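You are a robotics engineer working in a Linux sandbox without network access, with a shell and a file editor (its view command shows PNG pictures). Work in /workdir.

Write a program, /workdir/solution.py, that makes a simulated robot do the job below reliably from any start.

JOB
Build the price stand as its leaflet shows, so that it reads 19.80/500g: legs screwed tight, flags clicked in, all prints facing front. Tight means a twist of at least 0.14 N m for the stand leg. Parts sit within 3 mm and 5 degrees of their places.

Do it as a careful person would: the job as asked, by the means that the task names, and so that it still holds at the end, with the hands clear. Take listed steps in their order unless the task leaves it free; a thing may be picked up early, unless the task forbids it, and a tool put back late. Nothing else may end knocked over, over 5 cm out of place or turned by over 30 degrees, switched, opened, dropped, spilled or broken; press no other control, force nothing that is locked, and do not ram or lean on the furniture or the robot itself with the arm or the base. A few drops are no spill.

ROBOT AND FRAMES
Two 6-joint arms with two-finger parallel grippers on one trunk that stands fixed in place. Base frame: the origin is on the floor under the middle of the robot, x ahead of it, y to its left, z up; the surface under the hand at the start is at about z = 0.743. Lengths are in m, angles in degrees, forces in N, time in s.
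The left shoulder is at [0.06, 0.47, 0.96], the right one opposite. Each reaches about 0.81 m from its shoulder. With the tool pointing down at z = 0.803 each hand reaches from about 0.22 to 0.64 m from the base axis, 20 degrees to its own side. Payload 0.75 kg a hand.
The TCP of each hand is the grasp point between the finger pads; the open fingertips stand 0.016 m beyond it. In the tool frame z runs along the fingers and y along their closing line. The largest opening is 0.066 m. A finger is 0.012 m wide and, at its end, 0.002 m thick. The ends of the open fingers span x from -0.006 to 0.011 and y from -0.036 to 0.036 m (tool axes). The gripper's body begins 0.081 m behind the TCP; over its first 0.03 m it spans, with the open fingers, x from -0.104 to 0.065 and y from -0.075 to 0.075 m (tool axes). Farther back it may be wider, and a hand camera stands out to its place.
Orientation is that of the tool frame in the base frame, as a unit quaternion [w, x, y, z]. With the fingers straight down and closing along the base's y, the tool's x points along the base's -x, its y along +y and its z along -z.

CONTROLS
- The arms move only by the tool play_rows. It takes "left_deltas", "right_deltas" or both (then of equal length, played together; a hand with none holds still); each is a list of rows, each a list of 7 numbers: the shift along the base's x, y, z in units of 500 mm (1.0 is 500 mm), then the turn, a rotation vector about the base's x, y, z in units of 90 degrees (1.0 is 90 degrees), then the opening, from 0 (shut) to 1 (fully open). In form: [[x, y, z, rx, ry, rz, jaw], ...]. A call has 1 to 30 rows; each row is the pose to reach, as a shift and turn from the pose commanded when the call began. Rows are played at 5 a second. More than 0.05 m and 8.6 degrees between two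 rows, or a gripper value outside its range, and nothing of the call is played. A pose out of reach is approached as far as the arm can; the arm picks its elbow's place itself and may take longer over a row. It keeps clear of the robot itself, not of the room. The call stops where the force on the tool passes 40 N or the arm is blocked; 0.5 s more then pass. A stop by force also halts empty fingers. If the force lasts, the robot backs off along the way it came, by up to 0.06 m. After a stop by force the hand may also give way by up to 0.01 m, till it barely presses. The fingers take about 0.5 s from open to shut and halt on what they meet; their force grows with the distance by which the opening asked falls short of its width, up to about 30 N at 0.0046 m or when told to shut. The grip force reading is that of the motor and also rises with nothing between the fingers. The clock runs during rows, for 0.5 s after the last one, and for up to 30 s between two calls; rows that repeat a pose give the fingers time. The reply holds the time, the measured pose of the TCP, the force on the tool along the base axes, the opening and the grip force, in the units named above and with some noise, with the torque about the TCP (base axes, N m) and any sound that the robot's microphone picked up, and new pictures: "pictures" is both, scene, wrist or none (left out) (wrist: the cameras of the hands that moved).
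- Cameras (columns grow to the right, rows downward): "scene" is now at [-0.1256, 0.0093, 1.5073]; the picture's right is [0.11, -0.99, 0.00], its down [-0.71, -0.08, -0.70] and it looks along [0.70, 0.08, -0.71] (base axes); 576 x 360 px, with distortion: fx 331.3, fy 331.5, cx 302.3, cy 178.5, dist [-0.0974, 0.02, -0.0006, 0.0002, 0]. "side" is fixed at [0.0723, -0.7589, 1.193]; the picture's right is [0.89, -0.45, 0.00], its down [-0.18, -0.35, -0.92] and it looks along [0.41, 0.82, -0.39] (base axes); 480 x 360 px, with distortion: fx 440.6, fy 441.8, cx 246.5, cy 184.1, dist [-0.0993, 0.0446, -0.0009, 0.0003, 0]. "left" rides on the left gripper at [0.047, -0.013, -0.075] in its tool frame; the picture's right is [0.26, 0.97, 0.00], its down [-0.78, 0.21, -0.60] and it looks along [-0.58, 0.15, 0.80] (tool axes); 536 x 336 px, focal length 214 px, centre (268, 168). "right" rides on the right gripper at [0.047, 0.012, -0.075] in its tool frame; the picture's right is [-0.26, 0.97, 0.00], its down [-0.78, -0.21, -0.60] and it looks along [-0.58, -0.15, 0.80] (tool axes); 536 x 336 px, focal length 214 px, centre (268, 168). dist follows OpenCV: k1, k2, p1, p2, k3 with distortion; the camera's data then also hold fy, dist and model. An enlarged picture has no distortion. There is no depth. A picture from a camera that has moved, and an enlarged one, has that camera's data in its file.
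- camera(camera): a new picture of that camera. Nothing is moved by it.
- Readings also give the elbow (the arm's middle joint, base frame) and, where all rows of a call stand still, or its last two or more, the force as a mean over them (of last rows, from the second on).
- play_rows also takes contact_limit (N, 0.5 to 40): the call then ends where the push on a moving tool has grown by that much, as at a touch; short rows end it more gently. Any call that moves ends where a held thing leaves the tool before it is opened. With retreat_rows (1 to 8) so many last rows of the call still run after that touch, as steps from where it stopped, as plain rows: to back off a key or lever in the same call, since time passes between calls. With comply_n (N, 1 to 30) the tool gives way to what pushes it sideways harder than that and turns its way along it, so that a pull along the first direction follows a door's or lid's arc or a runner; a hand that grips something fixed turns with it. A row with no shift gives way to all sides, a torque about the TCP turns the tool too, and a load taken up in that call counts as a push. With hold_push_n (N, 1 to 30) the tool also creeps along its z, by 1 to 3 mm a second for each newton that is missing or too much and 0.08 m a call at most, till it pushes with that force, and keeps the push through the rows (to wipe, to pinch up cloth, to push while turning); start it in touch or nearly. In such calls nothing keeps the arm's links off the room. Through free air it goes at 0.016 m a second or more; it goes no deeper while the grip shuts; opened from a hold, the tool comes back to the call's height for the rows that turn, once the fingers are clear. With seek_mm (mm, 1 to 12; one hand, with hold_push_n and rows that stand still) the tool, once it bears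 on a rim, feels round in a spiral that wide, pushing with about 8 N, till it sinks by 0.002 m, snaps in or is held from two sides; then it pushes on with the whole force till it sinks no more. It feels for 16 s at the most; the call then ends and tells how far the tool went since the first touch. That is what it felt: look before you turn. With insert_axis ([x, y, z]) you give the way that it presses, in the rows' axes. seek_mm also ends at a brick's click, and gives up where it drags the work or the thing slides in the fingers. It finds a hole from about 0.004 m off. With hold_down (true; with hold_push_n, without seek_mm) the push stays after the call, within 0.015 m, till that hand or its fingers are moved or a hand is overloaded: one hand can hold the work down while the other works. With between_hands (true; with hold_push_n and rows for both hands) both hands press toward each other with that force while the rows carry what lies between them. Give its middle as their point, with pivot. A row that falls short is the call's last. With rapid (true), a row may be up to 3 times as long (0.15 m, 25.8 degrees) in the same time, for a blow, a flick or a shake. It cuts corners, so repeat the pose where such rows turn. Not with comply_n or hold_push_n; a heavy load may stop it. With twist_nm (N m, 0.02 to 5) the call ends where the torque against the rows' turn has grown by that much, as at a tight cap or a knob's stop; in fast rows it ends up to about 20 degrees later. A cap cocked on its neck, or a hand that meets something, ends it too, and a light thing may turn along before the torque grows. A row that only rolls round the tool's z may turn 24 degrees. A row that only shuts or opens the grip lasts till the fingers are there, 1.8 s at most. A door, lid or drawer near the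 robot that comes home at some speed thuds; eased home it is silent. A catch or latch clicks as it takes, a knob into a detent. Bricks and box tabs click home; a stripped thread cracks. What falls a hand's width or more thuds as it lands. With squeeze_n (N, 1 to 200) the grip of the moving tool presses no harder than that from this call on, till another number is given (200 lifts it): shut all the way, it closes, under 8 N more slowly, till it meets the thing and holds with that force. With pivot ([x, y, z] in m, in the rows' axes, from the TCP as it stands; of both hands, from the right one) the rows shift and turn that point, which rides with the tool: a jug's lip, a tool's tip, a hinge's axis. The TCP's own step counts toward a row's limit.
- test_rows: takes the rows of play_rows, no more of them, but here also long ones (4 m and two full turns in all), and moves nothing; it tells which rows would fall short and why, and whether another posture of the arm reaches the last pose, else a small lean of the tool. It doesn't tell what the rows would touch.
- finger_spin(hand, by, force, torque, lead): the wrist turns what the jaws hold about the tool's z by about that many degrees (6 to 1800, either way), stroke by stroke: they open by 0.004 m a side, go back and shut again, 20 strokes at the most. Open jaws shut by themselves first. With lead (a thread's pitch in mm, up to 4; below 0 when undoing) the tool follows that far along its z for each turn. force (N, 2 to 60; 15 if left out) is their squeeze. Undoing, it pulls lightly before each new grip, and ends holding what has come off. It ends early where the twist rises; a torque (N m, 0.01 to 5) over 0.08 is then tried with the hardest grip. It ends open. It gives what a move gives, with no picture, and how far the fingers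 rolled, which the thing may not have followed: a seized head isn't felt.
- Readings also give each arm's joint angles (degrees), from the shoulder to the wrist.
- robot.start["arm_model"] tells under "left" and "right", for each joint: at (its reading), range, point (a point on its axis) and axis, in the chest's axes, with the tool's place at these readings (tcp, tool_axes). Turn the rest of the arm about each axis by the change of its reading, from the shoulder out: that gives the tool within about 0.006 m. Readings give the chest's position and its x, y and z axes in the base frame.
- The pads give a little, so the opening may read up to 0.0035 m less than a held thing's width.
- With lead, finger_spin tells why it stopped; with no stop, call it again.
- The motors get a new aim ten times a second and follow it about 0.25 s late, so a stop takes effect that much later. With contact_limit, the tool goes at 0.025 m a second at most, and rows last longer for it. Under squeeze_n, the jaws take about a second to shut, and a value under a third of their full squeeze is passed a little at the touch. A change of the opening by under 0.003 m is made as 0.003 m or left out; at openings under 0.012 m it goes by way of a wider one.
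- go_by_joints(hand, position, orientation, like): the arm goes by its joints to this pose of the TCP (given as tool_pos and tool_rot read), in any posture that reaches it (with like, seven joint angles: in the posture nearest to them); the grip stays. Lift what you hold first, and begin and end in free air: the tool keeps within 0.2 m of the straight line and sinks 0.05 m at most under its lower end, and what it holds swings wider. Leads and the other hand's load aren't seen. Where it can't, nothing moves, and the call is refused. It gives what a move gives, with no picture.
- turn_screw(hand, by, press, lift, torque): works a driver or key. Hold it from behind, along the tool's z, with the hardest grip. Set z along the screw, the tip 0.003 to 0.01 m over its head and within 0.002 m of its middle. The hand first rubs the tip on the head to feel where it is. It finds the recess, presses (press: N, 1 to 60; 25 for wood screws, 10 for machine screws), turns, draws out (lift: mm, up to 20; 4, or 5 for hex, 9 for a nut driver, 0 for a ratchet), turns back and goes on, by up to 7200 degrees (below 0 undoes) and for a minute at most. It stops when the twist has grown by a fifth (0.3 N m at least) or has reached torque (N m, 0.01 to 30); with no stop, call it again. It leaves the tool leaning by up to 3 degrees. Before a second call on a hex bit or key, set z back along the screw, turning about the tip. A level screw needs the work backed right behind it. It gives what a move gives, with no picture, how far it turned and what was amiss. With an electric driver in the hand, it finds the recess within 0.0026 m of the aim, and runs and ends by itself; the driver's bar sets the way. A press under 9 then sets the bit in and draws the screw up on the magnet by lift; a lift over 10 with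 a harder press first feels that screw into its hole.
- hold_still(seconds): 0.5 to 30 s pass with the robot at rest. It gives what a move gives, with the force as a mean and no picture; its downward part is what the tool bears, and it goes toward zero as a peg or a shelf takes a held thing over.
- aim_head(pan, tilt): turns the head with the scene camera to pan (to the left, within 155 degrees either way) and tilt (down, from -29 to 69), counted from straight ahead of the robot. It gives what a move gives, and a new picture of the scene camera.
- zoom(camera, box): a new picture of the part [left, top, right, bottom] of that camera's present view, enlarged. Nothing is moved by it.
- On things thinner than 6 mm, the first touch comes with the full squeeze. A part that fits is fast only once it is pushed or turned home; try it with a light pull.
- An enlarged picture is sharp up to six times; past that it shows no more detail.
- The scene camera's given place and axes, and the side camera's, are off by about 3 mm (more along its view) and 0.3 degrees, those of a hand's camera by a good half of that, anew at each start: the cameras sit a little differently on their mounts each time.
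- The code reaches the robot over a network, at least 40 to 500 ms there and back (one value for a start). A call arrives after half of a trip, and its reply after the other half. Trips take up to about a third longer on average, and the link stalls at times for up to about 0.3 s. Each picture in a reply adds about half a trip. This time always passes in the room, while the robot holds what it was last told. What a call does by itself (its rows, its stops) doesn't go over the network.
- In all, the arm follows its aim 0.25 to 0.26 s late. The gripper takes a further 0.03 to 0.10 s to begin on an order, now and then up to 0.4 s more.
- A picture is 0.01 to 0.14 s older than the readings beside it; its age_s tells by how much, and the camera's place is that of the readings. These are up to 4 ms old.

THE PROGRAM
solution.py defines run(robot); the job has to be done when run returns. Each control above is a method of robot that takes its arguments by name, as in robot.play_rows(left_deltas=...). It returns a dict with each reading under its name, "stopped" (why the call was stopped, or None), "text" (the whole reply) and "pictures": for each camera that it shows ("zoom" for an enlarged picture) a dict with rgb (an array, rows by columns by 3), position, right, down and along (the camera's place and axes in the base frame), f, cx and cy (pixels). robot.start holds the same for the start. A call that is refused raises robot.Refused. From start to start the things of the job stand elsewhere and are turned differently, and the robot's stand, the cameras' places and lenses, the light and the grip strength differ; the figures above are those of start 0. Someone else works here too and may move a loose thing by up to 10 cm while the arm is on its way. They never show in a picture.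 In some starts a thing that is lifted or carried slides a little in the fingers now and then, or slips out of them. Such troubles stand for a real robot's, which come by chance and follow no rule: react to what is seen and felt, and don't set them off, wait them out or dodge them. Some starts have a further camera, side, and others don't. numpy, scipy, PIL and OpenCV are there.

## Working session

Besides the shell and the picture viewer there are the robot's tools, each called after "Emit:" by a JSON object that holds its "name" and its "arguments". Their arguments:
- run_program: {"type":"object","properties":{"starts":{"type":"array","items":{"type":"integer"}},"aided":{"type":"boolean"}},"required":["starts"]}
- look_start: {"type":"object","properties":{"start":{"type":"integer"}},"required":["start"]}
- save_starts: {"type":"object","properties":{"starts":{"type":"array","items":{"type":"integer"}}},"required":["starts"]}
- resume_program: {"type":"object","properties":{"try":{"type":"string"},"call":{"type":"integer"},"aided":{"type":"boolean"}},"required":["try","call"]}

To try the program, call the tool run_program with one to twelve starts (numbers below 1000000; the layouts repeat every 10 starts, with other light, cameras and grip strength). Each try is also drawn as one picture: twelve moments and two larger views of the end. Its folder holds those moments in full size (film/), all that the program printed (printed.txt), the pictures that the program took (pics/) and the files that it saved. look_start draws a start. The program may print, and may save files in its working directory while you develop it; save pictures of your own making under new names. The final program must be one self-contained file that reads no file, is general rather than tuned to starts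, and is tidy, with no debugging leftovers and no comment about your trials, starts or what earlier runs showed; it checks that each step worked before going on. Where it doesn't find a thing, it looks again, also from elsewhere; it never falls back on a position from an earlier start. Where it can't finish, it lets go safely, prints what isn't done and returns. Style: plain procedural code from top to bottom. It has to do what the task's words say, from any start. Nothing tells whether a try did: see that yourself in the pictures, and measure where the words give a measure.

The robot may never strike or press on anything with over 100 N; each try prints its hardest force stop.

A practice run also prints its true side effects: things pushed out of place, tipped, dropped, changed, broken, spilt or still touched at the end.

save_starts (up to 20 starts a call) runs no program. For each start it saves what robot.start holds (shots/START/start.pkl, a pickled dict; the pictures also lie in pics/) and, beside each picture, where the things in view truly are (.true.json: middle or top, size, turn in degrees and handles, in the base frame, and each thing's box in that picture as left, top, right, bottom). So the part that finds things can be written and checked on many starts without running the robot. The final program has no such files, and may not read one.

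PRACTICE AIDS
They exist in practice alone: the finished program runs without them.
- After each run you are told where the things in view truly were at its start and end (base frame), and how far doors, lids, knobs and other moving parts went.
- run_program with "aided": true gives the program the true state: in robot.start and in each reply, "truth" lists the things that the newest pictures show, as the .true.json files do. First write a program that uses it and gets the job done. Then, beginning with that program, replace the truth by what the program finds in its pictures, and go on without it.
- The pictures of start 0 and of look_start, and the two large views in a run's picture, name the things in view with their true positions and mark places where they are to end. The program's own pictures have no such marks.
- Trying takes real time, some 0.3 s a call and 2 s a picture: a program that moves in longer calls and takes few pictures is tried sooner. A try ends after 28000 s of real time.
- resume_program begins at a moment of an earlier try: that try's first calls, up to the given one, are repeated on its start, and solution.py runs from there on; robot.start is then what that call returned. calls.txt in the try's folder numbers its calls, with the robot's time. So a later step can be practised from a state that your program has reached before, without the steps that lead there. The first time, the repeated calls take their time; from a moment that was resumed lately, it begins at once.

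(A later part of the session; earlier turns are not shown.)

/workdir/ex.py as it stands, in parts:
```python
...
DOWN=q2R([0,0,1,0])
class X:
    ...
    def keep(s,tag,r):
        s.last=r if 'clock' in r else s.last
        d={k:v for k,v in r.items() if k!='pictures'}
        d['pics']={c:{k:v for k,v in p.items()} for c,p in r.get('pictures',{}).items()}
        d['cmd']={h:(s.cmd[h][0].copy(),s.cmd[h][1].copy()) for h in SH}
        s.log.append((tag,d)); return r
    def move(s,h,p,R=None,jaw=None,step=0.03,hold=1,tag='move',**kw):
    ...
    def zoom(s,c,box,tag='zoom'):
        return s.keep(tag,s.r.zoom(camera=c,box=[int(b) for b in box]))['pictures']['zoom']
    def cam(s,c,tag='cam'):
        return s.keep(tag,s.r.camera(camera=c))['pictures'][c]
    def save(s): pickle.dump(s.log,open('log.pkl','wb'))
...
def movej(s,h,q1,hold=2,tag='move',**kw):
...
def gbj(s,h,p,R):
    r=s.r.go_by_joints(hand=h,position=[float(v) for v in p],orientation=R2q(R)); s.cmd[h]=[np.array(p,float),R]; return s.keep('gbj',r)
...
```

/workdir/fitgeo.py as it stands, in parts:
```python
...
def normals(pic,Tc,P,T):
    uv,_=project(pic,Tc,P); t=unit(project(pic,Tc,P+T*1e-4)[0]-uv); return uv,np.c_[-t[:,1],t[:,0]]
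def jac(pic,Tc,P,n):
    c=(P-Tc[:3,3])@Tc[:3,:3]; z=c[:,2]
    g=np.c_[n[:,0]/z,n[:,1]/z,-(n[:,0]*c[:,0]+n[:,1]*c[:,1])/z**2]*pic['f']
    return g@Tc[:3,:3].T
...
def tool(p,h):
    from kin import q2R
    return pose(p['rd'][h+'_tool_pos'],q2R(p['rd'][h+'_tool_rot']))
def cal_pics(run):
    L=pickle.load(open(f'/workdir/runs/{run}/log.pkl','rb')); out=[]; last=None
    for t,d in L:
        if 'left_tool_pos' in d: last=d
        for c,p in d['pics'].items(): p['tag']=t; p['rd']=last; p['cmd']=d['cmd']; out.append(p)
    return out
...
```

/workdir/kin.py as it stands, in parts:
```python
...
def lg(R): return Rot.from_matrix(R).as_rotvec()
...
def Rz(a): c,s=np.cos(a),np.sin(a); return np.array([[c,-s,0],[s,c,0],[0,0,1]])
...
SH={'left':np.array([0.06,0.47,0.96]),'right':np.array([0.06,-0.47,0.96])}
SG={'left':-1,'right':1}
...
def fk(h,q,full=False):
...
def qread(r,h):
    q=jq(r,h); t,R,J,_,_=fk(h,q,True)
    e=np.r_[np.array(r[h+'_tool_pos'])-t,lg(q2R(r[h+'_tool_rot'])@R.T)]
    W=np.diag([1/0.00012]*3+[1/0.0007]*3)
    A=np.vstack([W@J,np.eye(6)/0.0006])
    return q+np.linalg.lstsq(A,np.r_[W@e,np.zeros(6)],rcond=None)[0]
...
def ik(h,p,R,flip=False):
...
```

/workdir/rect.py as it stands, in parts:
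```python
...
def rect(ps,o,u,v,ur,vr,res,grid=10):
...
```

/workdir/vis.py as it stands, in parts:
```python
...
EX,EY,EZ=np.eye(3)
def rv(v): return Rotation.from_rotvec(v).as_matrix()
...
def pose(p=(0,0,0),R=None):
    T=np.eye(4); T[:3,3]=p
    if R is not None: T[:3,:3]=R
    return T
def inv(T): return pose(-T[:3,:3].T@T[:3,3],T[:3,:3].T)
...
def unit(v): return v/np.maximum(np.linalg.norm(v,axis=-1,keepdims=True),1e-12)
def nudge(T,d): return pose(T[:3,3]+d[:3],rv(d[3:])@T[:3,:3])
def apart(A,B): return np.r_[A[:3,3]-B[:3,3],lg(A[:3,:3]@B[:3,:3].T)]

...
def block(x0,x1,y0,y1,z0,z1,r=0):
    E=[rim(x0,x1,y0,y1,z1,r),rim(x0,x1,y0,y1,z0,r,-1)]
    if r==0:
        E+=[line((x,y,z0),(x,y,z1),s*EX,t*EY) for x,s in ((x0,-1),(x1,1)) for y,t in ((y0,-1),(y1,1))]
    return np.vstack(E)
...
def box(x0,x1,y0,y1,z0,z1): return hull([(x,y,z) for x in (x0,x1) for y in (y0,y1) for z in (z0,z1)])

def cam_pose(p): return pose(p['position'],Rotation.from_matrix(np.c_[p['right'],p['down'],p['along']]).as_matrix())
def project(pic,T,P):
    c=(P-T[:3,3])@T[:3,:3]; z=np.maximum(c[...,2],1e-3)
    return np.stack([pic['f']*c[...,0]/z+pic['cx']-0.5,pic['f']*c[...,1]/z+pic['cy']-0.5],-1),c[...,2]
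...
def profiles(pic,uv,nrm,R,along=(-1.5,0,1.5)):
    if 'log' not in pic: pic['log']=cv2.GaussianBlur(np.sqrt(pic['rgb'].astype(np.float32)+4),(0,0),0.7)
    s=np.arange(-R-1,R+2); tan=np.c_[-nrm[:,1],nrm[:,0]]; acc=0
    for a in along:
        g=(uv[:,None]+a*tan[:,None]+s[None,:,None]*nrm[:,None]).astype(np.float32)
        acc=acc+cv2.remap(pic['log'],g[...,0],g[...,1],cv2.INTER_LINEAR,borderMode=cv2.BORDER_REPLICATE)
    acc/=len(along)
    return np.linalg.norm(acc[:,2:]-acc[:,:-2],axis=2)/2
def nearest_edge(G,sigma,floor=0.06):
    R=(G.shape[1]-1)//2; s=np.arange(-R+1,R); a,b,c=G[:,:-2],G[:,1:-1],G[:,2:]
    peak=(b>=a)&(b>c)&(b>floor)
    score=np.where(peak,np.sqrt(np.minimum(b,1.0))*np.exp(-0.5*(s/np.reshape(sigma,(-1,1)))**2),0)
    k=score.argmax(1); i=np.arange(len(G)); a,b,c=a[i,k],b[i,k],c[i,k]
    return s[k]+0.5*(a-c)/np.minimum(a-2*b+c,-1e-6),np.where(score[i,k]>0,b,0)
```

```bash
cd /workdir; export OMP_NUM_THREADS=1; cat > kcal2.py <<'E'
from kcal import *
c0=np.array([0.45,0,0.8])
def skew(v): return np.array([[0,-v[2],v[1]],[v[2],0,-v[0]],[-v[1],v[0],0]])
def loads(h,q):
    t,R,J,e,w=kin.fk(h,q,True); sh=kin.SH[h]; ax=J[3:].T; f=-EZ
    pts=[sh,sh,e,w,w,w]; masses=[((sh+e)/2,0.8,1),((e+w)/2,0.75,2),(w+R[:,2]*0.085-R[:,0]*0.008,0.75,5)]
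    return np.array([sum(m*9.8*ax[j]@np.cross(p-pts[j],f) for p,m,k in masses if k>=j) for j in range(6)])
def model(h,q,x,G,use):
    tau=G['tau']; qc=G['qc']
    F=[np.ones(6),tau*('flex' in use),np.tanh(tau/0.05)*('play' in use),np.tanh((qc-q-np.array([0,-1,-.6,0,0,0])*D)/0.003)*('dir' in use)]
    qq=q+x[:6]+x[18:24]*F[1]+x[24:30]*F[2]+x[30:36]*F[3]
    t,R,J,_,_=kin.fk(h,q,True); t2,R2,J,_,_=kin.fk(h,qq,True)
    T=pose(t2,R2)@inv(pose(t,R))@G['Tt']
    T=pose(c0+x[12:15],rv(x[15:18]))@pose(-c0)@T
    T=T@pose(x[6:9],rv(x[9:12])); R=T[:3,:3]; Z=np.zeros((3,3)); I=np.eye(3)
    return T,np.hstack([J,np.block([[R,Z],[Z,R]]),np.block([[I,-skew(T[:3,3]-c0)],[Z,I]]),J*F[1],J*F[2],J*F[3]])
for use in ([],['flex'],['flex','play','dir']):
  print(use)
  for run in ('005_start0','005_start10','005_start20'):
    for h in ('right','left'):
        Gs=[G for G in out if G['run']==run and G['h']==h and G['sup']>0.85]
        Q=np.array([kin.qread(G['rd'],h) for G in Gs])
        sd=np.r_[[3*D]*6,[0.002]*3,[0.3*D]*3,[0.0005]*3,[0.03*D]*3,[0.3*D]*3,[1*D]*3,[0.3*D]*12]
        Ws=[]
        for G,q in zip(Gs,Q):
            G['tau']=loads(h,q); G['qc']=kin.ik(h,*G['cmd'][h])
            p=G['Tt'][:3,3]-c0; M=np.eye(6); M[:3,3:]=-skew(p)
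            C=M@np.linalg.inv(G['A'])@M.T*6+np.diag([0.0003]*3+[0.08*D]*3)**2; Ws.append(np.linalg.cholesky(np.linalg.inv(C)).T); G['C']=C
        x=np.zeros(36)
        for it in range(6):
            H=np.diag(1/sd**2); b=-x/sd**2; r=[]; chi=[]
            for q,G,W in zip(Q,Gs,Ws):
                T,J=model(h,q,x,G,use); e=apart(G['X']@G['Tt'],T); r.append(e); J=W@J; e=W@e; chi.append(e@e); w=1/(1+e@e/20) if it>1 else 1
                H+=w*J.T@J; b+=w*J.T@e
            x+=np.linalg.solve(H,b)
        r=np.array(r)
        print(' ',run[4:],h[0],'%.1f res'%np.median(chi),1.48*np.median(np.abs(r),0)/[MM,MM,MM,D,D,D],'off',x[:6]/D,'cam',x[6:9]/MM,x[9:12]/D, *([x[18:24]/D] if 'flex' in use else []),*([x[24:30]/D] if 'play' in use else []),*([x[30:36]/D] if 'dir' in use else []))
print(np.median([np.sqrt(np.diag(G['C'])) for G in Gs],0)/[MM,MM,MM,D,D,D])
E
time python3 kcal2.py
```

```text
[]
  start0 r 2.7 res [0.52 0.39 0.49 0.08 0.12 0.06] off [ 0.75  0.12  0.08 -2.37 -0.58  1.28] cam [-0.2  -0.15 -0.  ] [ 0.06 -0.01  0.02]
  start0 l 4.8 res [0.63 0.69 0.54 0.15 0.15 0.06] off [ 0.6   0.11  0.14 -1.14 -1.63 -3.23] cam [ 2.27  0.15 -5.24] [-0.13 -0.13  0.03]
  start10 r 2.8 res [0.55 0.44 0.27 0.1  0.14 0.05] off [ 0.83  0.06  0.15 -2.33 -0.61  1.09] cam [ 1.29  1.35 -2.4 ] [-0.    0.17  0.02]
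  start10 l 4.9 res [0.57 0.57 0.57 0.16 0.15 0.06] off [ 0.53  0.12  0.18 -1.13 -1.62 -3.18] cam [ 2.04 -0.61 -3.44] [-0.13 -0.22  0.03]
  start20 r 2.5 res [0.34 0.35 0.4  0.09 0.1  0.04] off [ 0.82  0.08  0.16 -2.32 -0.6   1.28] cam [-0.31 -0.77  0.74] [-0.28  0.05  0.02]
  start20 l 3.9 res [0.69 0.52 0.62 0.16 0.14 0.05] off [ 0.57  0.13  0.18 -1.1  -1.62 -3.1 ] cam [-0.8   0.08 -0.51] [-0.08 -0.03  0.03]
['flex']
  start0 r 2.3 res [0.53 0.39 0.53 0.08 0.09 0.06] off [ 0.75  0.21  0.34 -2.38 -0.55  1.28] cam [-0.1  -0.18 -0.56] [ 0.06 -0.01  0.01] [ 0.   -0.01 -0.09 -0.23 -0.21  0.55]
  start0 l 4.1 res [0.68 0.65 0.56 0.14 0.16 0.06] off [ 0.6   0.09  0.37 -1.16 -1.64 -3.21] cam [ 2.36  0.15 -5.86] [-0.13 -0.13  0.04] [ 0.    0.   -0.06 -0.19 -0.42 -0.06]
  start10 r 2.5 res [0.57 0.42 0.32 0.08 0.13 0.04] off [ 0.83  0.07  0.47 -2.33 -0.59  1.1 ] cam [ 1.36  1.33 -2.87] [-0.01  0.17  0.01] [ 0.    0.   -0.1  -0.22 -0.12  0.56]
  start10 l 4.0 res [0.58 0.52 0.53 0.14 0.14 0.06] off [ 0.54  0.18  0.39 -1.14 -1.63 -3.17] cam [ 2.14 -0.61 -4.01] [-0.14 -0.22  0.04] [ 0.   -0.   -0.07 -0.17 -0.44 -0.27]
  start20 r 2.2 res [0.41 0.35 0.44 0.08 0.12 0.04] off [ 0.82  0.13  0.37 -2.33 -0.57  1.29] cam [-0.23 -0.8   0.21] [-0.29  0.05  0.01] [ 0.   -0.   -0.07 -0.2  -0.23  0.45]
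  start20 l 3.4 res [0.62 0.57 0.63 0.14 0.14 0.05] off [ 0.57  0.2   0.3  -1.12 -1.64 -3.09] cam [-0.69  0.08 -1.16] [-0.09 -0.03  0.04] [ 0.   -0.   -0.04 -0.21 -0.47 -0.2 ]
['flex', 'play', 'dir']
  start0 r 2.2 res [0.43 0.36 0.41 0.08 0.12 0.06] off [ 0.76  0.2   0.34 -2.39 -0.54  1.3 ] cam [-0.08 -0.18 -0.5 ] [ 0.06 -0.01  0.01] [ 0.   -0.   -0.11 -0.03 -0.18  0.06] [ 0.    0.    0.   -0.03  0.01  0.08] [0.02 0.01 0.03 0.01 0.02 0.01]
  start0 l 3.7 res [0.63 0.57 0.46 0.14 0.16 0.06] off [ 0.6   0.08  0.53 -1.16 -1.63 -3.21] cam [ 2.37  0.15 -5.82] [-0.13 -0.13  0.04] [ 0.    0.01 -0.12 -0.12 -0.42 -0.05] [ 0.    0.    0.01 -0.02  0.01 -0.  ] [-0.    0.02  0.03 -0.    0.02  0.01]
  start10 r 2.5 res [0.57 0.44 0.35 0.09 0.13 0.04] off [ 0.83  0.04  0.45 -2.34 -0.58  1.11] cam [ 1.35  1.32 -2.82] [-0.01  0.17  0.01] [ 0.    0.   -0.1  -0.11 -0.17  0.04] [ 0.    0.    0.   -0.01  0.01  0.08] [ 0.    0.01  0.01  0.01  0.01 -0.02]
  start10 l 3.8 res [0.58 0.5  0.45 0.14 0.14 0.06] off [ 0.54  0.16  0.38 -1.14 -1.63 -3.17] cam [ 2.15 -0.61 -4.01] [-0.14 -0.22  0.04] [ 0.   -0.   -0.07 -0.08 -0.52 -0.07] [ 0.    0.    0.   -0.01  0.01 -0.04] [-0.01  0.02  0.02  0.02  0.01 -0.01]
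  start20 r 2.2 res [0.4  0.33 0.43 0.08 0.12 0.03] off [ 0.82  0.13  0.32 -2.33 -0.57  1.29] cam [-0.23 -0.8   0.23] [-0.28  0.05  0.01] [ 0.   -0.   -0.06 -0.09 -0.25  0.02] [ 0.    0.    0.   -0.02  0.    0.04] [ 0.01 -0.    0.    0.   -0.   -0.01]
  start20 l 3.2 res [0.62 0.53 0.53 0.14 0.14 0.05] off [ 0.57  0.18  0.34 -1.12 -1.63 -3.09] cam [-0.69  0.08 -1.15] [-0.09 -0.03  0.04] [ 0.   -0.   -0.06 -0.15 -0.52 -0.06] [ 0.    0.    0.   -0.01  0.01 -0.03] [-0.01  0.02  0.01  0.   -0.   -0.  ]
[0.54 0.54 0.44 0.12 0.13 0.09]
real	0m3.142s
user	0m2.827s
sys	0m0.099s
```

```bash
cd /workdir
cat > solution.py <<'E'
import sys; sys.path.insert(0,'/workdir')
from ex import *
def run(robot):
    x=X(robot)
    x.gbj('left',[0.25,0.42,1.08],DOWN)
    sc=x.cam('scene'); C=sc['position']+[-0.0078,0.0022,0.0076]
    p=np.array([0.36,-0.12,1.0]); v=(p-C)/np.linalg.norm(p-C)
    z=np.cross([0,0,1],v); z/=np.linalg.norm(z); up=np.cross(v,z)
    off=np.radians([0.75,0.12,0.08,-2.37,-0.58,1.28])
    x.gbj('right',[0.33,-0.2,1.05],DOWN)
    for name,xx in (('A',up),('B',-v),('C',v)):
        R=np.c_[xx,np.cross(z,xx),z]; pp=p+[0,0.1,0.03]
        q=ik('right',pp,R); print(name,None if q is None else q/D)
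        if q is None: continue
        x.movej('right',q-off,hold=3)
        for jaw in (1.0,0.0) if name!='A' else (1.0,):
            x.move('right',x.cmd['right'][0],jaw=jaw,hold=5)
            x.zoom('scene',box(sc,pp-0.14*z,2.2),'g')
            x.zoom('scene',box(sc,pp-0.045*z,5),'g')
            x.cam('right','w'); x.zoom('right',[134,42,402,210],'w')
        x.jaw['right']=1.0
    x.save()
E
```

```text
(no output)
```

Emit:
{"name": "run_program", "arguments": {"starts": [0]}}

```text
start 0: the program ran to its end; ended at 42 s after 33 calls; force stops 0; side effects: none; picture: runs/006_start0/film.png
truly, at the start (base frame, m): tile rail middle [0.535, -0.01, 0.768], turned -90.0 degrees; yuan tile middle [0.656, -0.183, 0.748], turned -71.0 degrees; number one tile middle [0.309, -0.016, 0.779], turned 177.0 degrees; number nine tile middle [0.382, -0.298, 0.771], turned -136.0 degrees; point tile middle [0.571, -0.235, 0.78], turned -90.0 degrees; number eight tile middle [0.599, 0.136, 0.779], turned -174.0 degrees; number zero tile middle [0.625, -0.064, 0.771], turned -108.0 degrees; weight tile middle [0.455, 0.215, 0.78], turned -90.0 degrees; red name card middle [0.595, -0.01, 0.814], turned -90.0 degrees; stand leg middle [0.354, 0.127, 0.762], turned -173.0 degrees; stand leg middle [0.355, -0.165, 0.782], turned -90.0 degrees; orange star flag middle [0.33, 0.05, 0.832], turned -90.0 degrees; green round flag middle [0.33, -0.07, 0.831], turned -90.0 degrees; number five tile middle [0.339, -0.235, 0.78], turned -90.0 degrees; number three tile middle [0.397, 0.215, 0.78], turned -90.0 degrees; stand foot middle [0.43, -0.01, 0.763], turned -90.0 degrees
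truly, at the end (base frame, m): tile rail middle [0.535, -0.01, 0.768], turned -90.0 degrees; yuan tile middle [0.656, -0.183, 0.748], turned -71.0 degrees; number one tile middle [0.309, -0.016, 0.779], turned 177.0 degrees; number nine tile middle [0.382, -0.298, 0.771], turned -136.0 degrees; point tile middle [0.571, -0.235, 0.78], turned -90.0 degrees; number eight tile middle [0.599, 0.136, 0.779], turned -174.0 degrees; number zero tile middle [0.625, -0.064, 0.771], turned -108.0 degrees; weight tile middle [0.455, 0.215, 0.78], turned -90.0 degrees; red name card middle [0.595, -0.01, 0.814], turned -90.0 degrees; stand leg middle [0.354, 0.127, 0.762], turned -173.0 degrees; stand leg middle [0.355, -0.165, 0.782], turned -90.0 degrees; orange star flag middle [0.33, 0.05, 0.832], turned -90.0 degrees; green round flag middle [0.33, -0.07, 0.831], turned -90.0 degrees; stand foot middle [0.43, -0.01, 0.763], turned -90.0 degrees; parts board middle [0.455, -0.01, 0.756], turned -90.0 degrees; number five tile middle [0.339, -0.235, 0.78], turned -90.0 degrees
A [ 45.9590795   15.39781623 117.29492795 140.59890262  50.05035819
  73.04876687]
B [ 45.9590795   15.39781623 117.29492795 140.59890262  50.05035819
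 -16.95123313]
C [ 45.9590795   15.39781623 117.29492795 140.59890262  50.05035819
 163.04876687]
```

```bash
cd /workdir; cat > grip.py <<'E'
from fitgeo import *
import kin
from rect import rect
P=cal_pics('006_start0'); g,out=pickle.load(open('tmp/ba.pkl','rb'))
Xs=[G for G in out if G['run']=='005_start0' and G['h']=='scene'][0]['X']
off=np.radians([0.75,0.12,0.08,-2.37,-0.58,1.28])
Z=[p for p in P if p['tag']=='g']
for p in Z:
    Tc=Xs@cam_pose(p); Tt=pose(*kin.fk('right',kin.qread(p['rd'],'right')+off)); T=inv(Tt)@Tc
    p.update(position=T[:3,3],right=T[:3,0],down=T[:3,1],along=T[:3,2])
if __name__=='__main__':
    print([p['position'].round(3) for p in Z[::2]])
    a=rect([Z[0]],[0,0,0],[0,0,1],[-1,0,0],(-300,30),(-80,130),0.4,10)
    b=rect([Z[2]],[0,0,0],[0,0,1],[0,-1,0],(-300,30),(-105,105),0.4,10)
    c=rect([Z[1]],[0,0.033*np.sign(Z[1]['position'][1]),0],[0,0,1],[-1,0,0],(-100,32),(-42,42),0.16,5)
    d=rect([Z[3]],[0.003,0,0],[0,0,1],[0,-1,0],(-100,32),(-84,0),0.16,5)
    e=rect([Z[5]],[0.003,0,0],[0,0,1],[0,-1,0],(-100,32),(-42,42),0.16,5)
    f=rect([Z[9]],[0.003,0,0],[0,0,1],[0,-1,0],(-100,32),(-42,42),0.16,5)
    save(np.vstack([np.hstack([i[:525,:825] for i in r]) for r in ((a,b),(c,d),(e,f))]))
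E
python3 grip.py
```

```text
[array([ 0.003, -0.688, -0.099]), array([ 0.69 , -0.005, -0.1  ]), array([ 0.691, -0.005, -0.105]), array([-0.69 ,  0.   , -0.105]), array([-0.69 ,  0.002, -0.104])]
```

View /workdir/tmp/a.png

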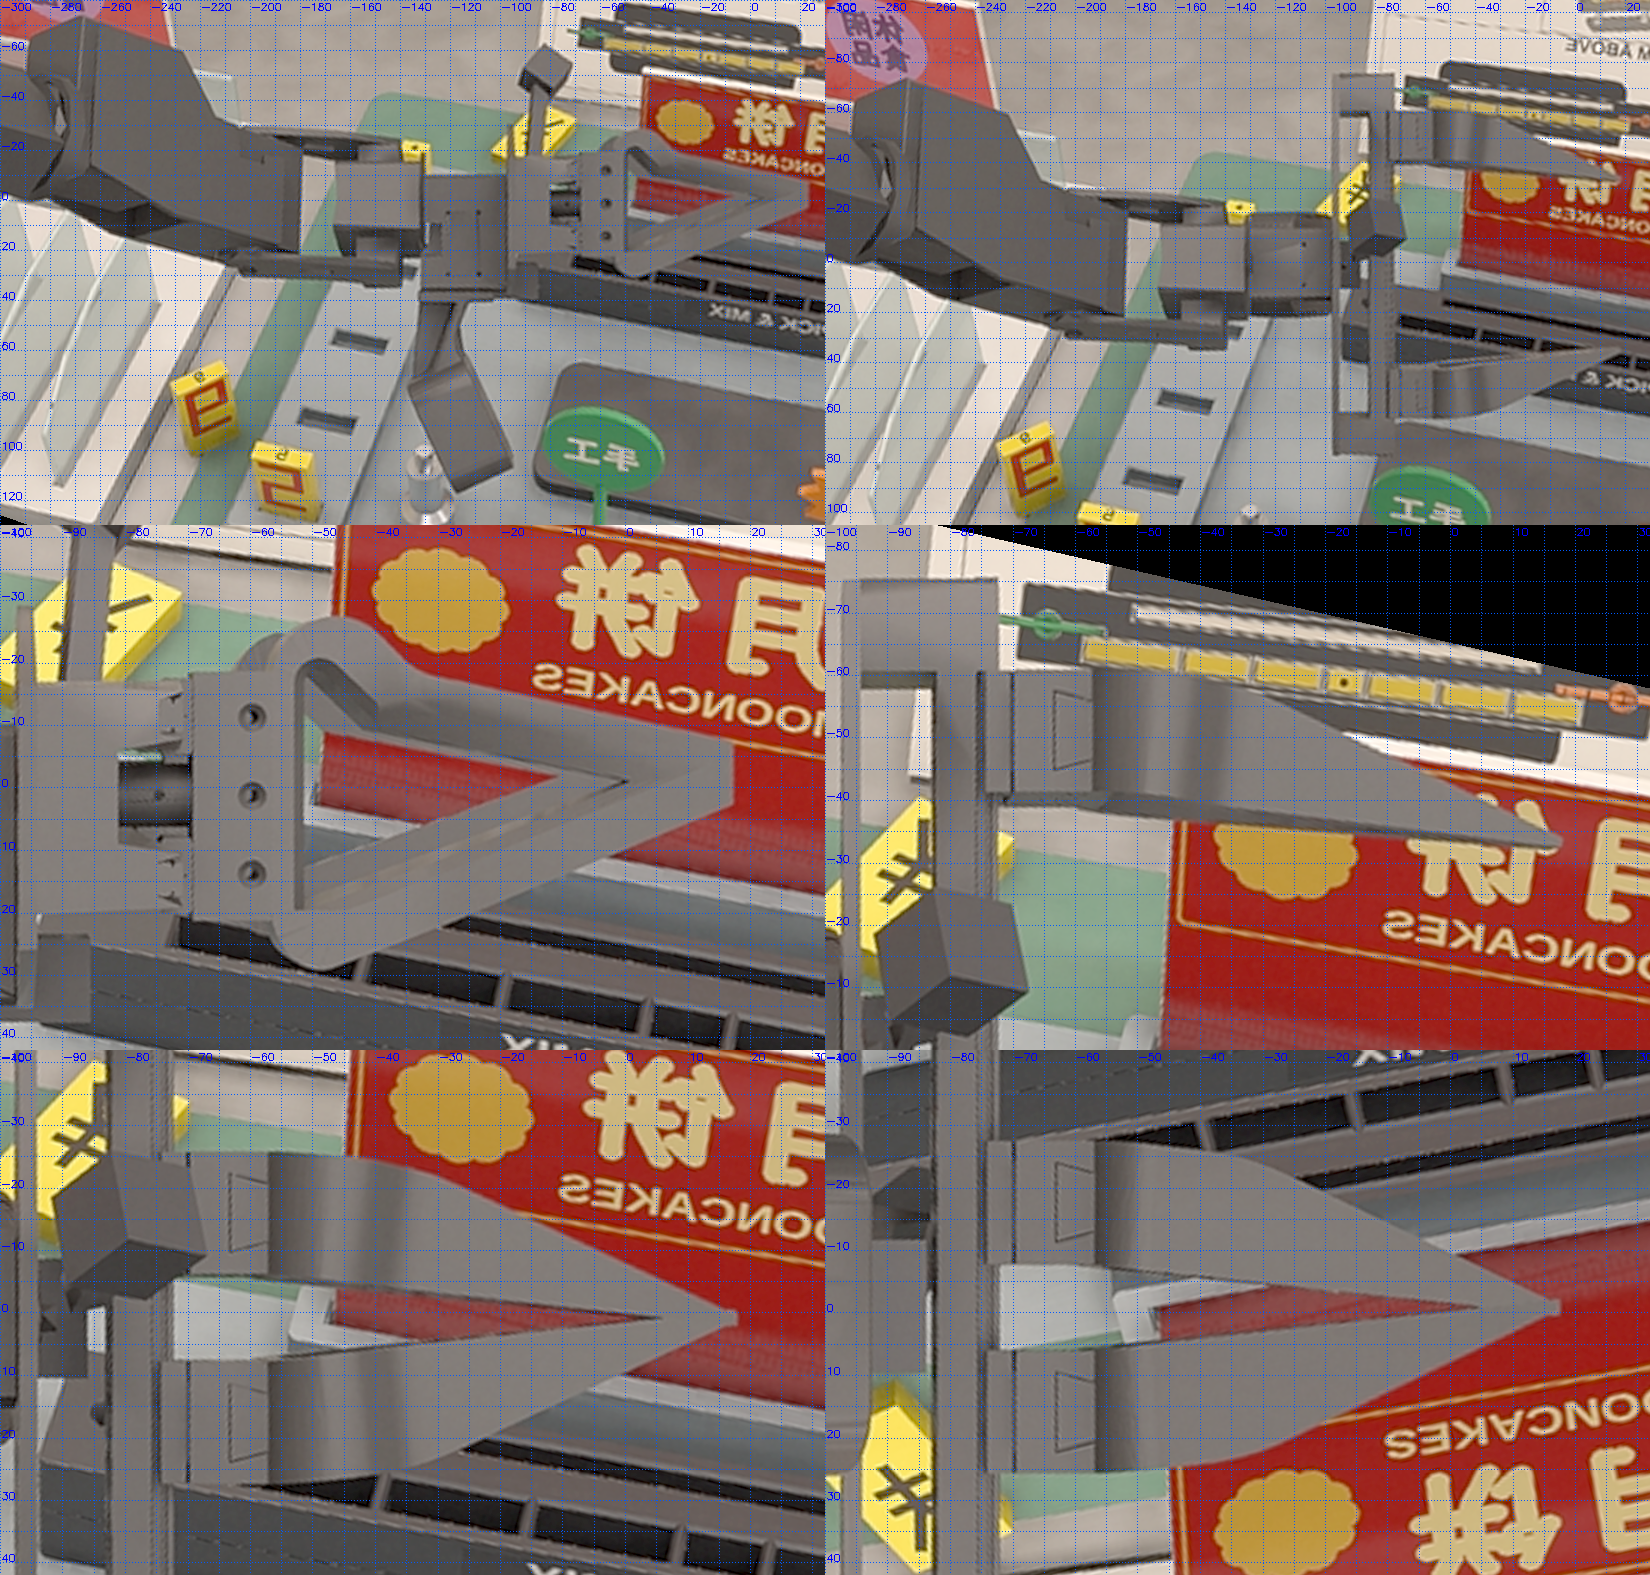

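```bash
cd /workdir; export OMP_NUM_THREADS=1
cat > fing.py <<'E'
from fitgeo import *
import kin
np.set_printoptions(precision=2,suppress=True,linewidth=200)
MOUNT={('005_start0','right'):[-0.1,-0.18,-0.56,0.06,-0.01,0.01],('005_start0','left'):[2.36,0.15,-5.86,-0.13,-0.13,0.04],('005_start10','right'):[1.36,1.33,-2.87,0,0.17,0],('005_start10','left'):[2.14,-0.61,-4.01,-0.14,-0.22,0.04],('005_start20','right'):[-0.23,-0.8,0.21,-0.29,0.05,0],('005_start20','left'):[-0.69,0.08,-1.16,-0.09,-0.03,0.04]}
V=[]
for (run,h),m in MOUNT.items():
    P=[p for p in cal_pics(run) if p['tag']=='cal_'+h]
    T=[inv(tool(p,h))@cam_pose(p) for p in P]; T=pose(np.mean([t[:3,3] for t in T],0),Rotation.from_matrix([t[:3,:3] for t in T]).mean().as_matrix())
    print(run,h,T[:3,3]/MM,lg(T[:3,:3])/D,P[0]['f'],P[0]['rd'][h+'_gripper_width'])
    im=np.percentile([p['rgb'] for p in P],70,axis=0).astype(np.uint8); m=np.array(m)
    V.append(dict(rgb=im,f=P[0]['f'],cx=P[0]['cx'],cy=P[0]['cy'],T0=T,T=pose(m[:3]*MM,rv(m[3:]*D))@T,h=h))
pickle.dump(V,open('tmp/fing.pkl','wb'))
L=[((7.5,-1,16.5),(16.5,3.2,-30)),((7.5,1.5,16.5),(15,20,-24)),((-3,-1,16.5),(-22,3.2,-30)),((7.5,-1,16.5),(-3,-1,16.5))]
ims=[]
for v in V[:4]:
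    im=cv2.resize((255*(v['rgb']/255.)**0.6).astype(np.uint8),None,fx=2.2,fy=2.2,interpolation=cv2.INTER_CUBIC)
    for s in (-1,1):
        for a,b in L:
            P=np.linspace(a,b,25); P[:,1]=s*(P[:,1]+33); uv,_=project(v,v['T'],P*MM)
            for p in uv: cv2.circle(im,tuple(((p+.5)*2.2).astype(int)),1,(255,0,0))
    ims.append(im[150:620,150:1030])
save(np.vstack([np.hstack(ims[:2]),np.hstack(ims[2:])]))
E
python3 fing.py
```

```text
005_start0 right [ 47.13  12.62 -74.89] [-25.69 -33.37 100.8 ] 214.5 0.0659
005_start0 left [ 47.06 -12.54 -75.14] [-31.17 -23.98  72.44] 214.5 0.0659
005_start10 right [ 47.01  12.49 -74.84] [-25.67 -33.38 100.79] 214.5 0.0659
005_start10 left [ 47.16 -12.42 -75.12] [-31.16 -24.01  72.44] 214.5 0.0659
005_start20 right [ 47.14  12.44 -74.91] [-25.68 -33.4  100.82] 214.5 0.0659
005_start20 left [ 47.08 -12.47 -75.2 ] [-31.17 -24.01  72.49] 214.5 0.0659
```

View /workdir/tmp/a.png

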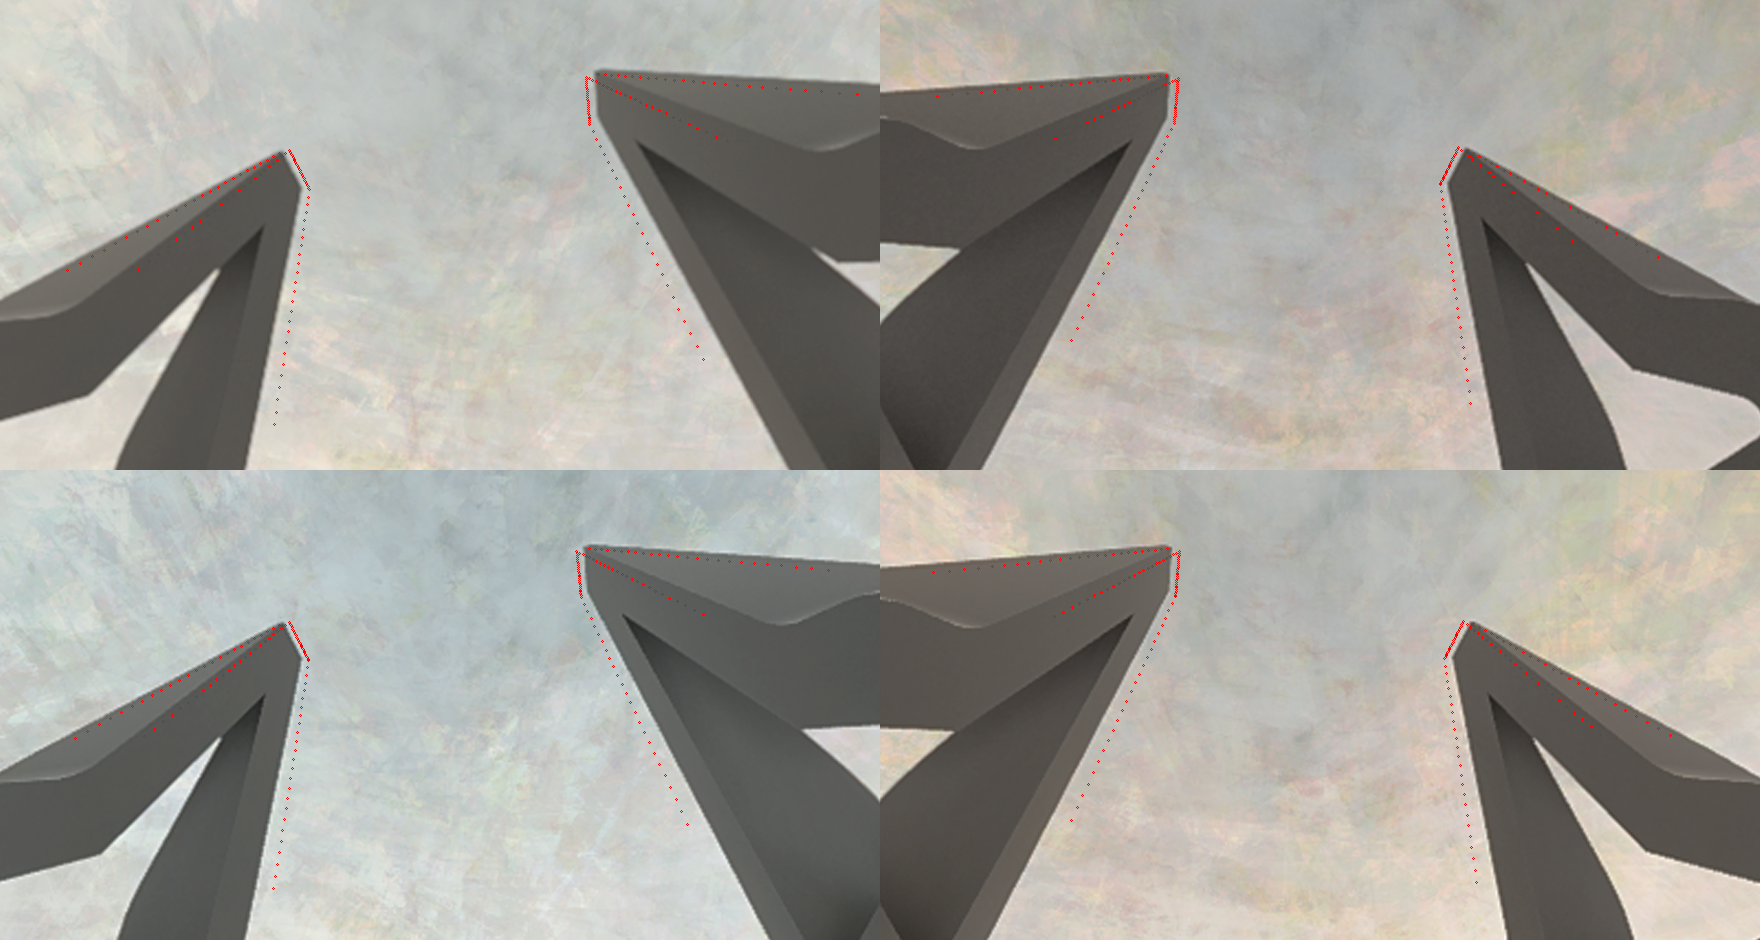

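```bash
cd /workdir; export OMP_NUM_THREADS=1; cat > fing2.py <<'E'
from fitgeo import *
np.set_printoptions(precision=2,suppress=True,linewidth=200)
V=pickle.load(open('tmp/fing.pkl','rb'))
x=np.array([[8,2,16,16,20,-24],[-3,0.3,16,-22,5,-30],[7,0.3,16.2,-2.5,0.3,16.2]],float); x0=x.copy()
M=np.zeros((len(V),6))
for sig in (4,3,2,1.5,1.2,1.2,1.2):
    n=18+6*len(V); H=np.diag(np.r_[[1/1.5**2]*18,np.tile([1/0.0005**2]*3+[1/(0.1*D)**2]*3,len(V))]); b=-H@np.r_[(x-x0).ravel(),M.ravel()]; R=[]
    for i,v in enumerate(V):
        Tc=nudge(v['T'],M[i])
        for s in (-1,1):
            for l in range(3):
                u=np.linspace(0.08,0.95,25 if l<2 else 6)[:,None]; P=x[l,:3]*(1-u)+x[l,3:]*u; T=np.tile(unit(x[l,3:]-x[l,:3])*[1,s,1],(len(P),1)); P[:,1]=s*(P[:,1]+32.95); P*=MM
                uv,nn=normals(v,Tc,P,T); r,st=nearest_edge(profiles(v,uv,nn,int(2*sig)+2),sig); g=jac(v,Tc,P,nn)
                J=np.zeros((len(P),n)); J[:,6*l:6*l+6]=np.c_[g*[1,s,1]*(1-u),g*[1,s,1]*u]*MM; J[:,18+6*i:24+6*i]=-np.c_[g,np.cross(P-Tc[:3,3],g)]
                w=(st>0)/(1+(r/sig)**2)/0.5**2; H+=(J.T*w)@J; b+=(J.T*w)@r; R+=list(r)
    d=np.linalg.solve(H,b); x+=d[:18].reshape(3,6); M+=d[18:].reshape(-1,6); print(np.std(R))
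print(x); print(M/[MM,MM,MM,D,D,D])
E
python3 fing2.py
python3 - <<'E'
import sys; sys.path.insert(0,'/workdir')
from fitgeo import *
from rect import rect
g,out=pickle.load(open('/workdir/tmp/ba.pkl','rb'))
Z=[p for p in cal_pics('004_start0') if p['tag']=='zoom']
for i,p in enumerate(Z):
    X=[G for G in out if G['run']=='4' and G['h']==('scene' if i<9 else 'side')][0]['X']; T=X@cam_pose(p)
    p.update(position=T[:3,3],right=T[:3,0],down=T[:3,1],along=T[:3,2])
def facing(p,o):
    v=p['position']-o; v[2]=0; return unit(np.cross(EZ,v))
o=np.array([0.355,-0.165,0.751]); a=rect([Z[13]],o,facing(Z[13],o),-EZ,(-25,25),(-75,10),0.125,5)
o=np.array([0.43,-0.09,0.751]); b=rect([Z[9]],o,facing(Z[9],o),-EZ,(-25,25),(-75,10),0.125,5)
o=np.array([0.33,-0.07,0.751]); c=rect([Z[15],Z[14]],o,facing(Z[14],o),-EZ,(-25,25),(-170,0),0.25,10)
o=np.array([0.3275,-0.07,0.751]); d=rect([Z[4],Z[7]],o,-EY,-EZ,(-35,35),(-170,0),0.25,10)
o=np.array([0.3275,0.05,0.751]); e=rect([Z[7],Z[4]],o,-EY,-EZ,(-40,40),(-170,0),0.25,10)
save(np.hstack([i[:680] for i in (a,b,c,d,e)]))
E
```

```text
2.0461015719094378
0.0891793804442804
0.06508807278470505
0.06478841740558895
0.06468476434336727
0.06471898130531173
0.06467039524513997
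[[  7.26   4.31  16.82  15.53  21.38 -23.51]
 [ -2.27   0.61  15.77 -19.16   5.3  -31.  ]
 [  6.99   0.51  16.36  -2.49   0.48  15.89]]
[[-0.24 -0.09  0.23 -0.04  0.    0.14]
 [-0.04  0.16  0.4  -0.03  0.01  0.06]
 [ 0.2   0.03 -0.57  0.   -0.01  0.01]
 [-0.1   0.03  0.1  -0.02  0.01  0.04]
 [-0.    0.04 -0.4  -0.04 -0.02  0.15]
 [-0.08  0.06  0.25  0.02 -0.   -0.04]]
```

View /workdir/tmp/a.png

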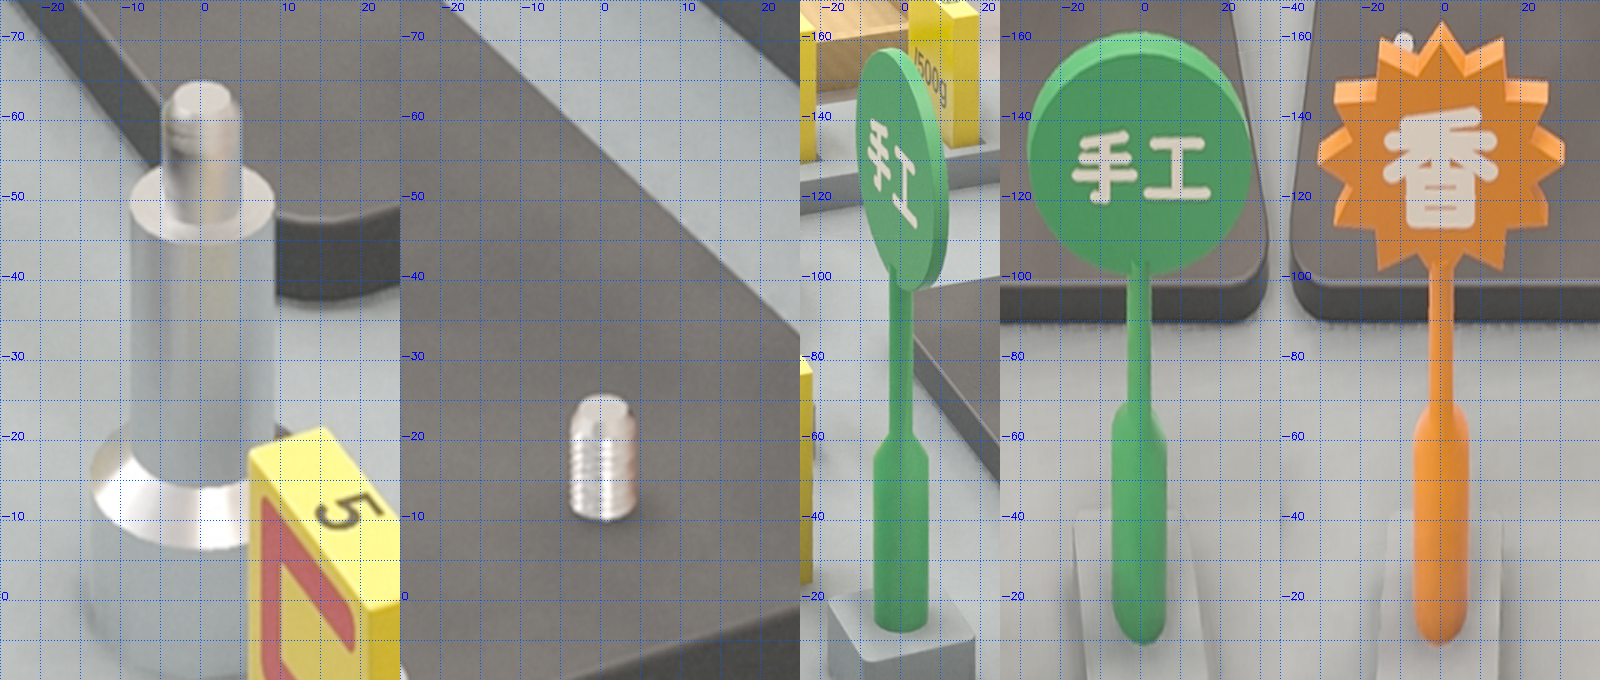

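```bash
cd /workdir
cat > solution.py <<'E'
import sys; sys.path.insert(0,'/workdir')
from ex import *
def run(robot):
    x=X(robot); rng=np.random.default_rng(2)
    park={'left':[0.25,0.42,1.08],'right':[0.25,-0.42,1.08]}
    for h in park: x.gbj(h,park[h],DOWN)
    def slow(h,q0,q1,n,hold,tag):
        p0,R0=x.cmd[h]; Ps=[fk(h,q0+(q1-q0)*min(k,n)/n) for k in range(1,n+1+hold)]
        rows=[[float(v) for v in list((p-p0)/0.5)+list(lg(R@R0.T)/(np.pi/2))+[1]] for p,R in Ps]
        r=robot.play_rows(**{h+'_deltas':rows},pictures='none'); x.cmd[h]=list(Ps[-1]); x.keep(tag,r)
    for h in ('right','left'):
        for i in range(10):
            while True:
                p=np.array([rng.uniform(0.28,0.55),-SG[h]*rng.uniform(-0.05,0.4),rng.uniform(1.0,1.02)])
                t=rng.uniform(0,70)*D*(rng.random()<0.85); az=rng.uniform(-np.pi,np.pi)
                R=rv([t*np.cos(az),t*np.sin(az),0])@Rz(rng.uniform(-1.5,1.5))@DOWN
                q=ik(h,p,R)
                if q is None or q[2]<25*D or q[4]<20*D or q[4]>118*D or abs(q[3])>110*D or abs(q[5])>165*D: continue
                break
            x.movej(h,q,hold=1)
            s=rng.choice([-1,1],6)*[1,1.6,1.2,1,1,1]*D
            slow(h,q,q+s*1.5,5,1,'pre')
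            slow(h,q+s*1.5,q,6,1,'f_'+h); slow(h,q,q,1,0,'g_'+h); 
            slow(h,q,q-s*1.5,6,1,'pre')
            slow(h,q-s*1.5,q,6,1,'f_'+h); slow(h,q,q,1,0,'g_'+h)
        x.movej(h,ik(h,np.array(park[h]),DOWN))
    x.save()
E
```

```text
(no output)
```

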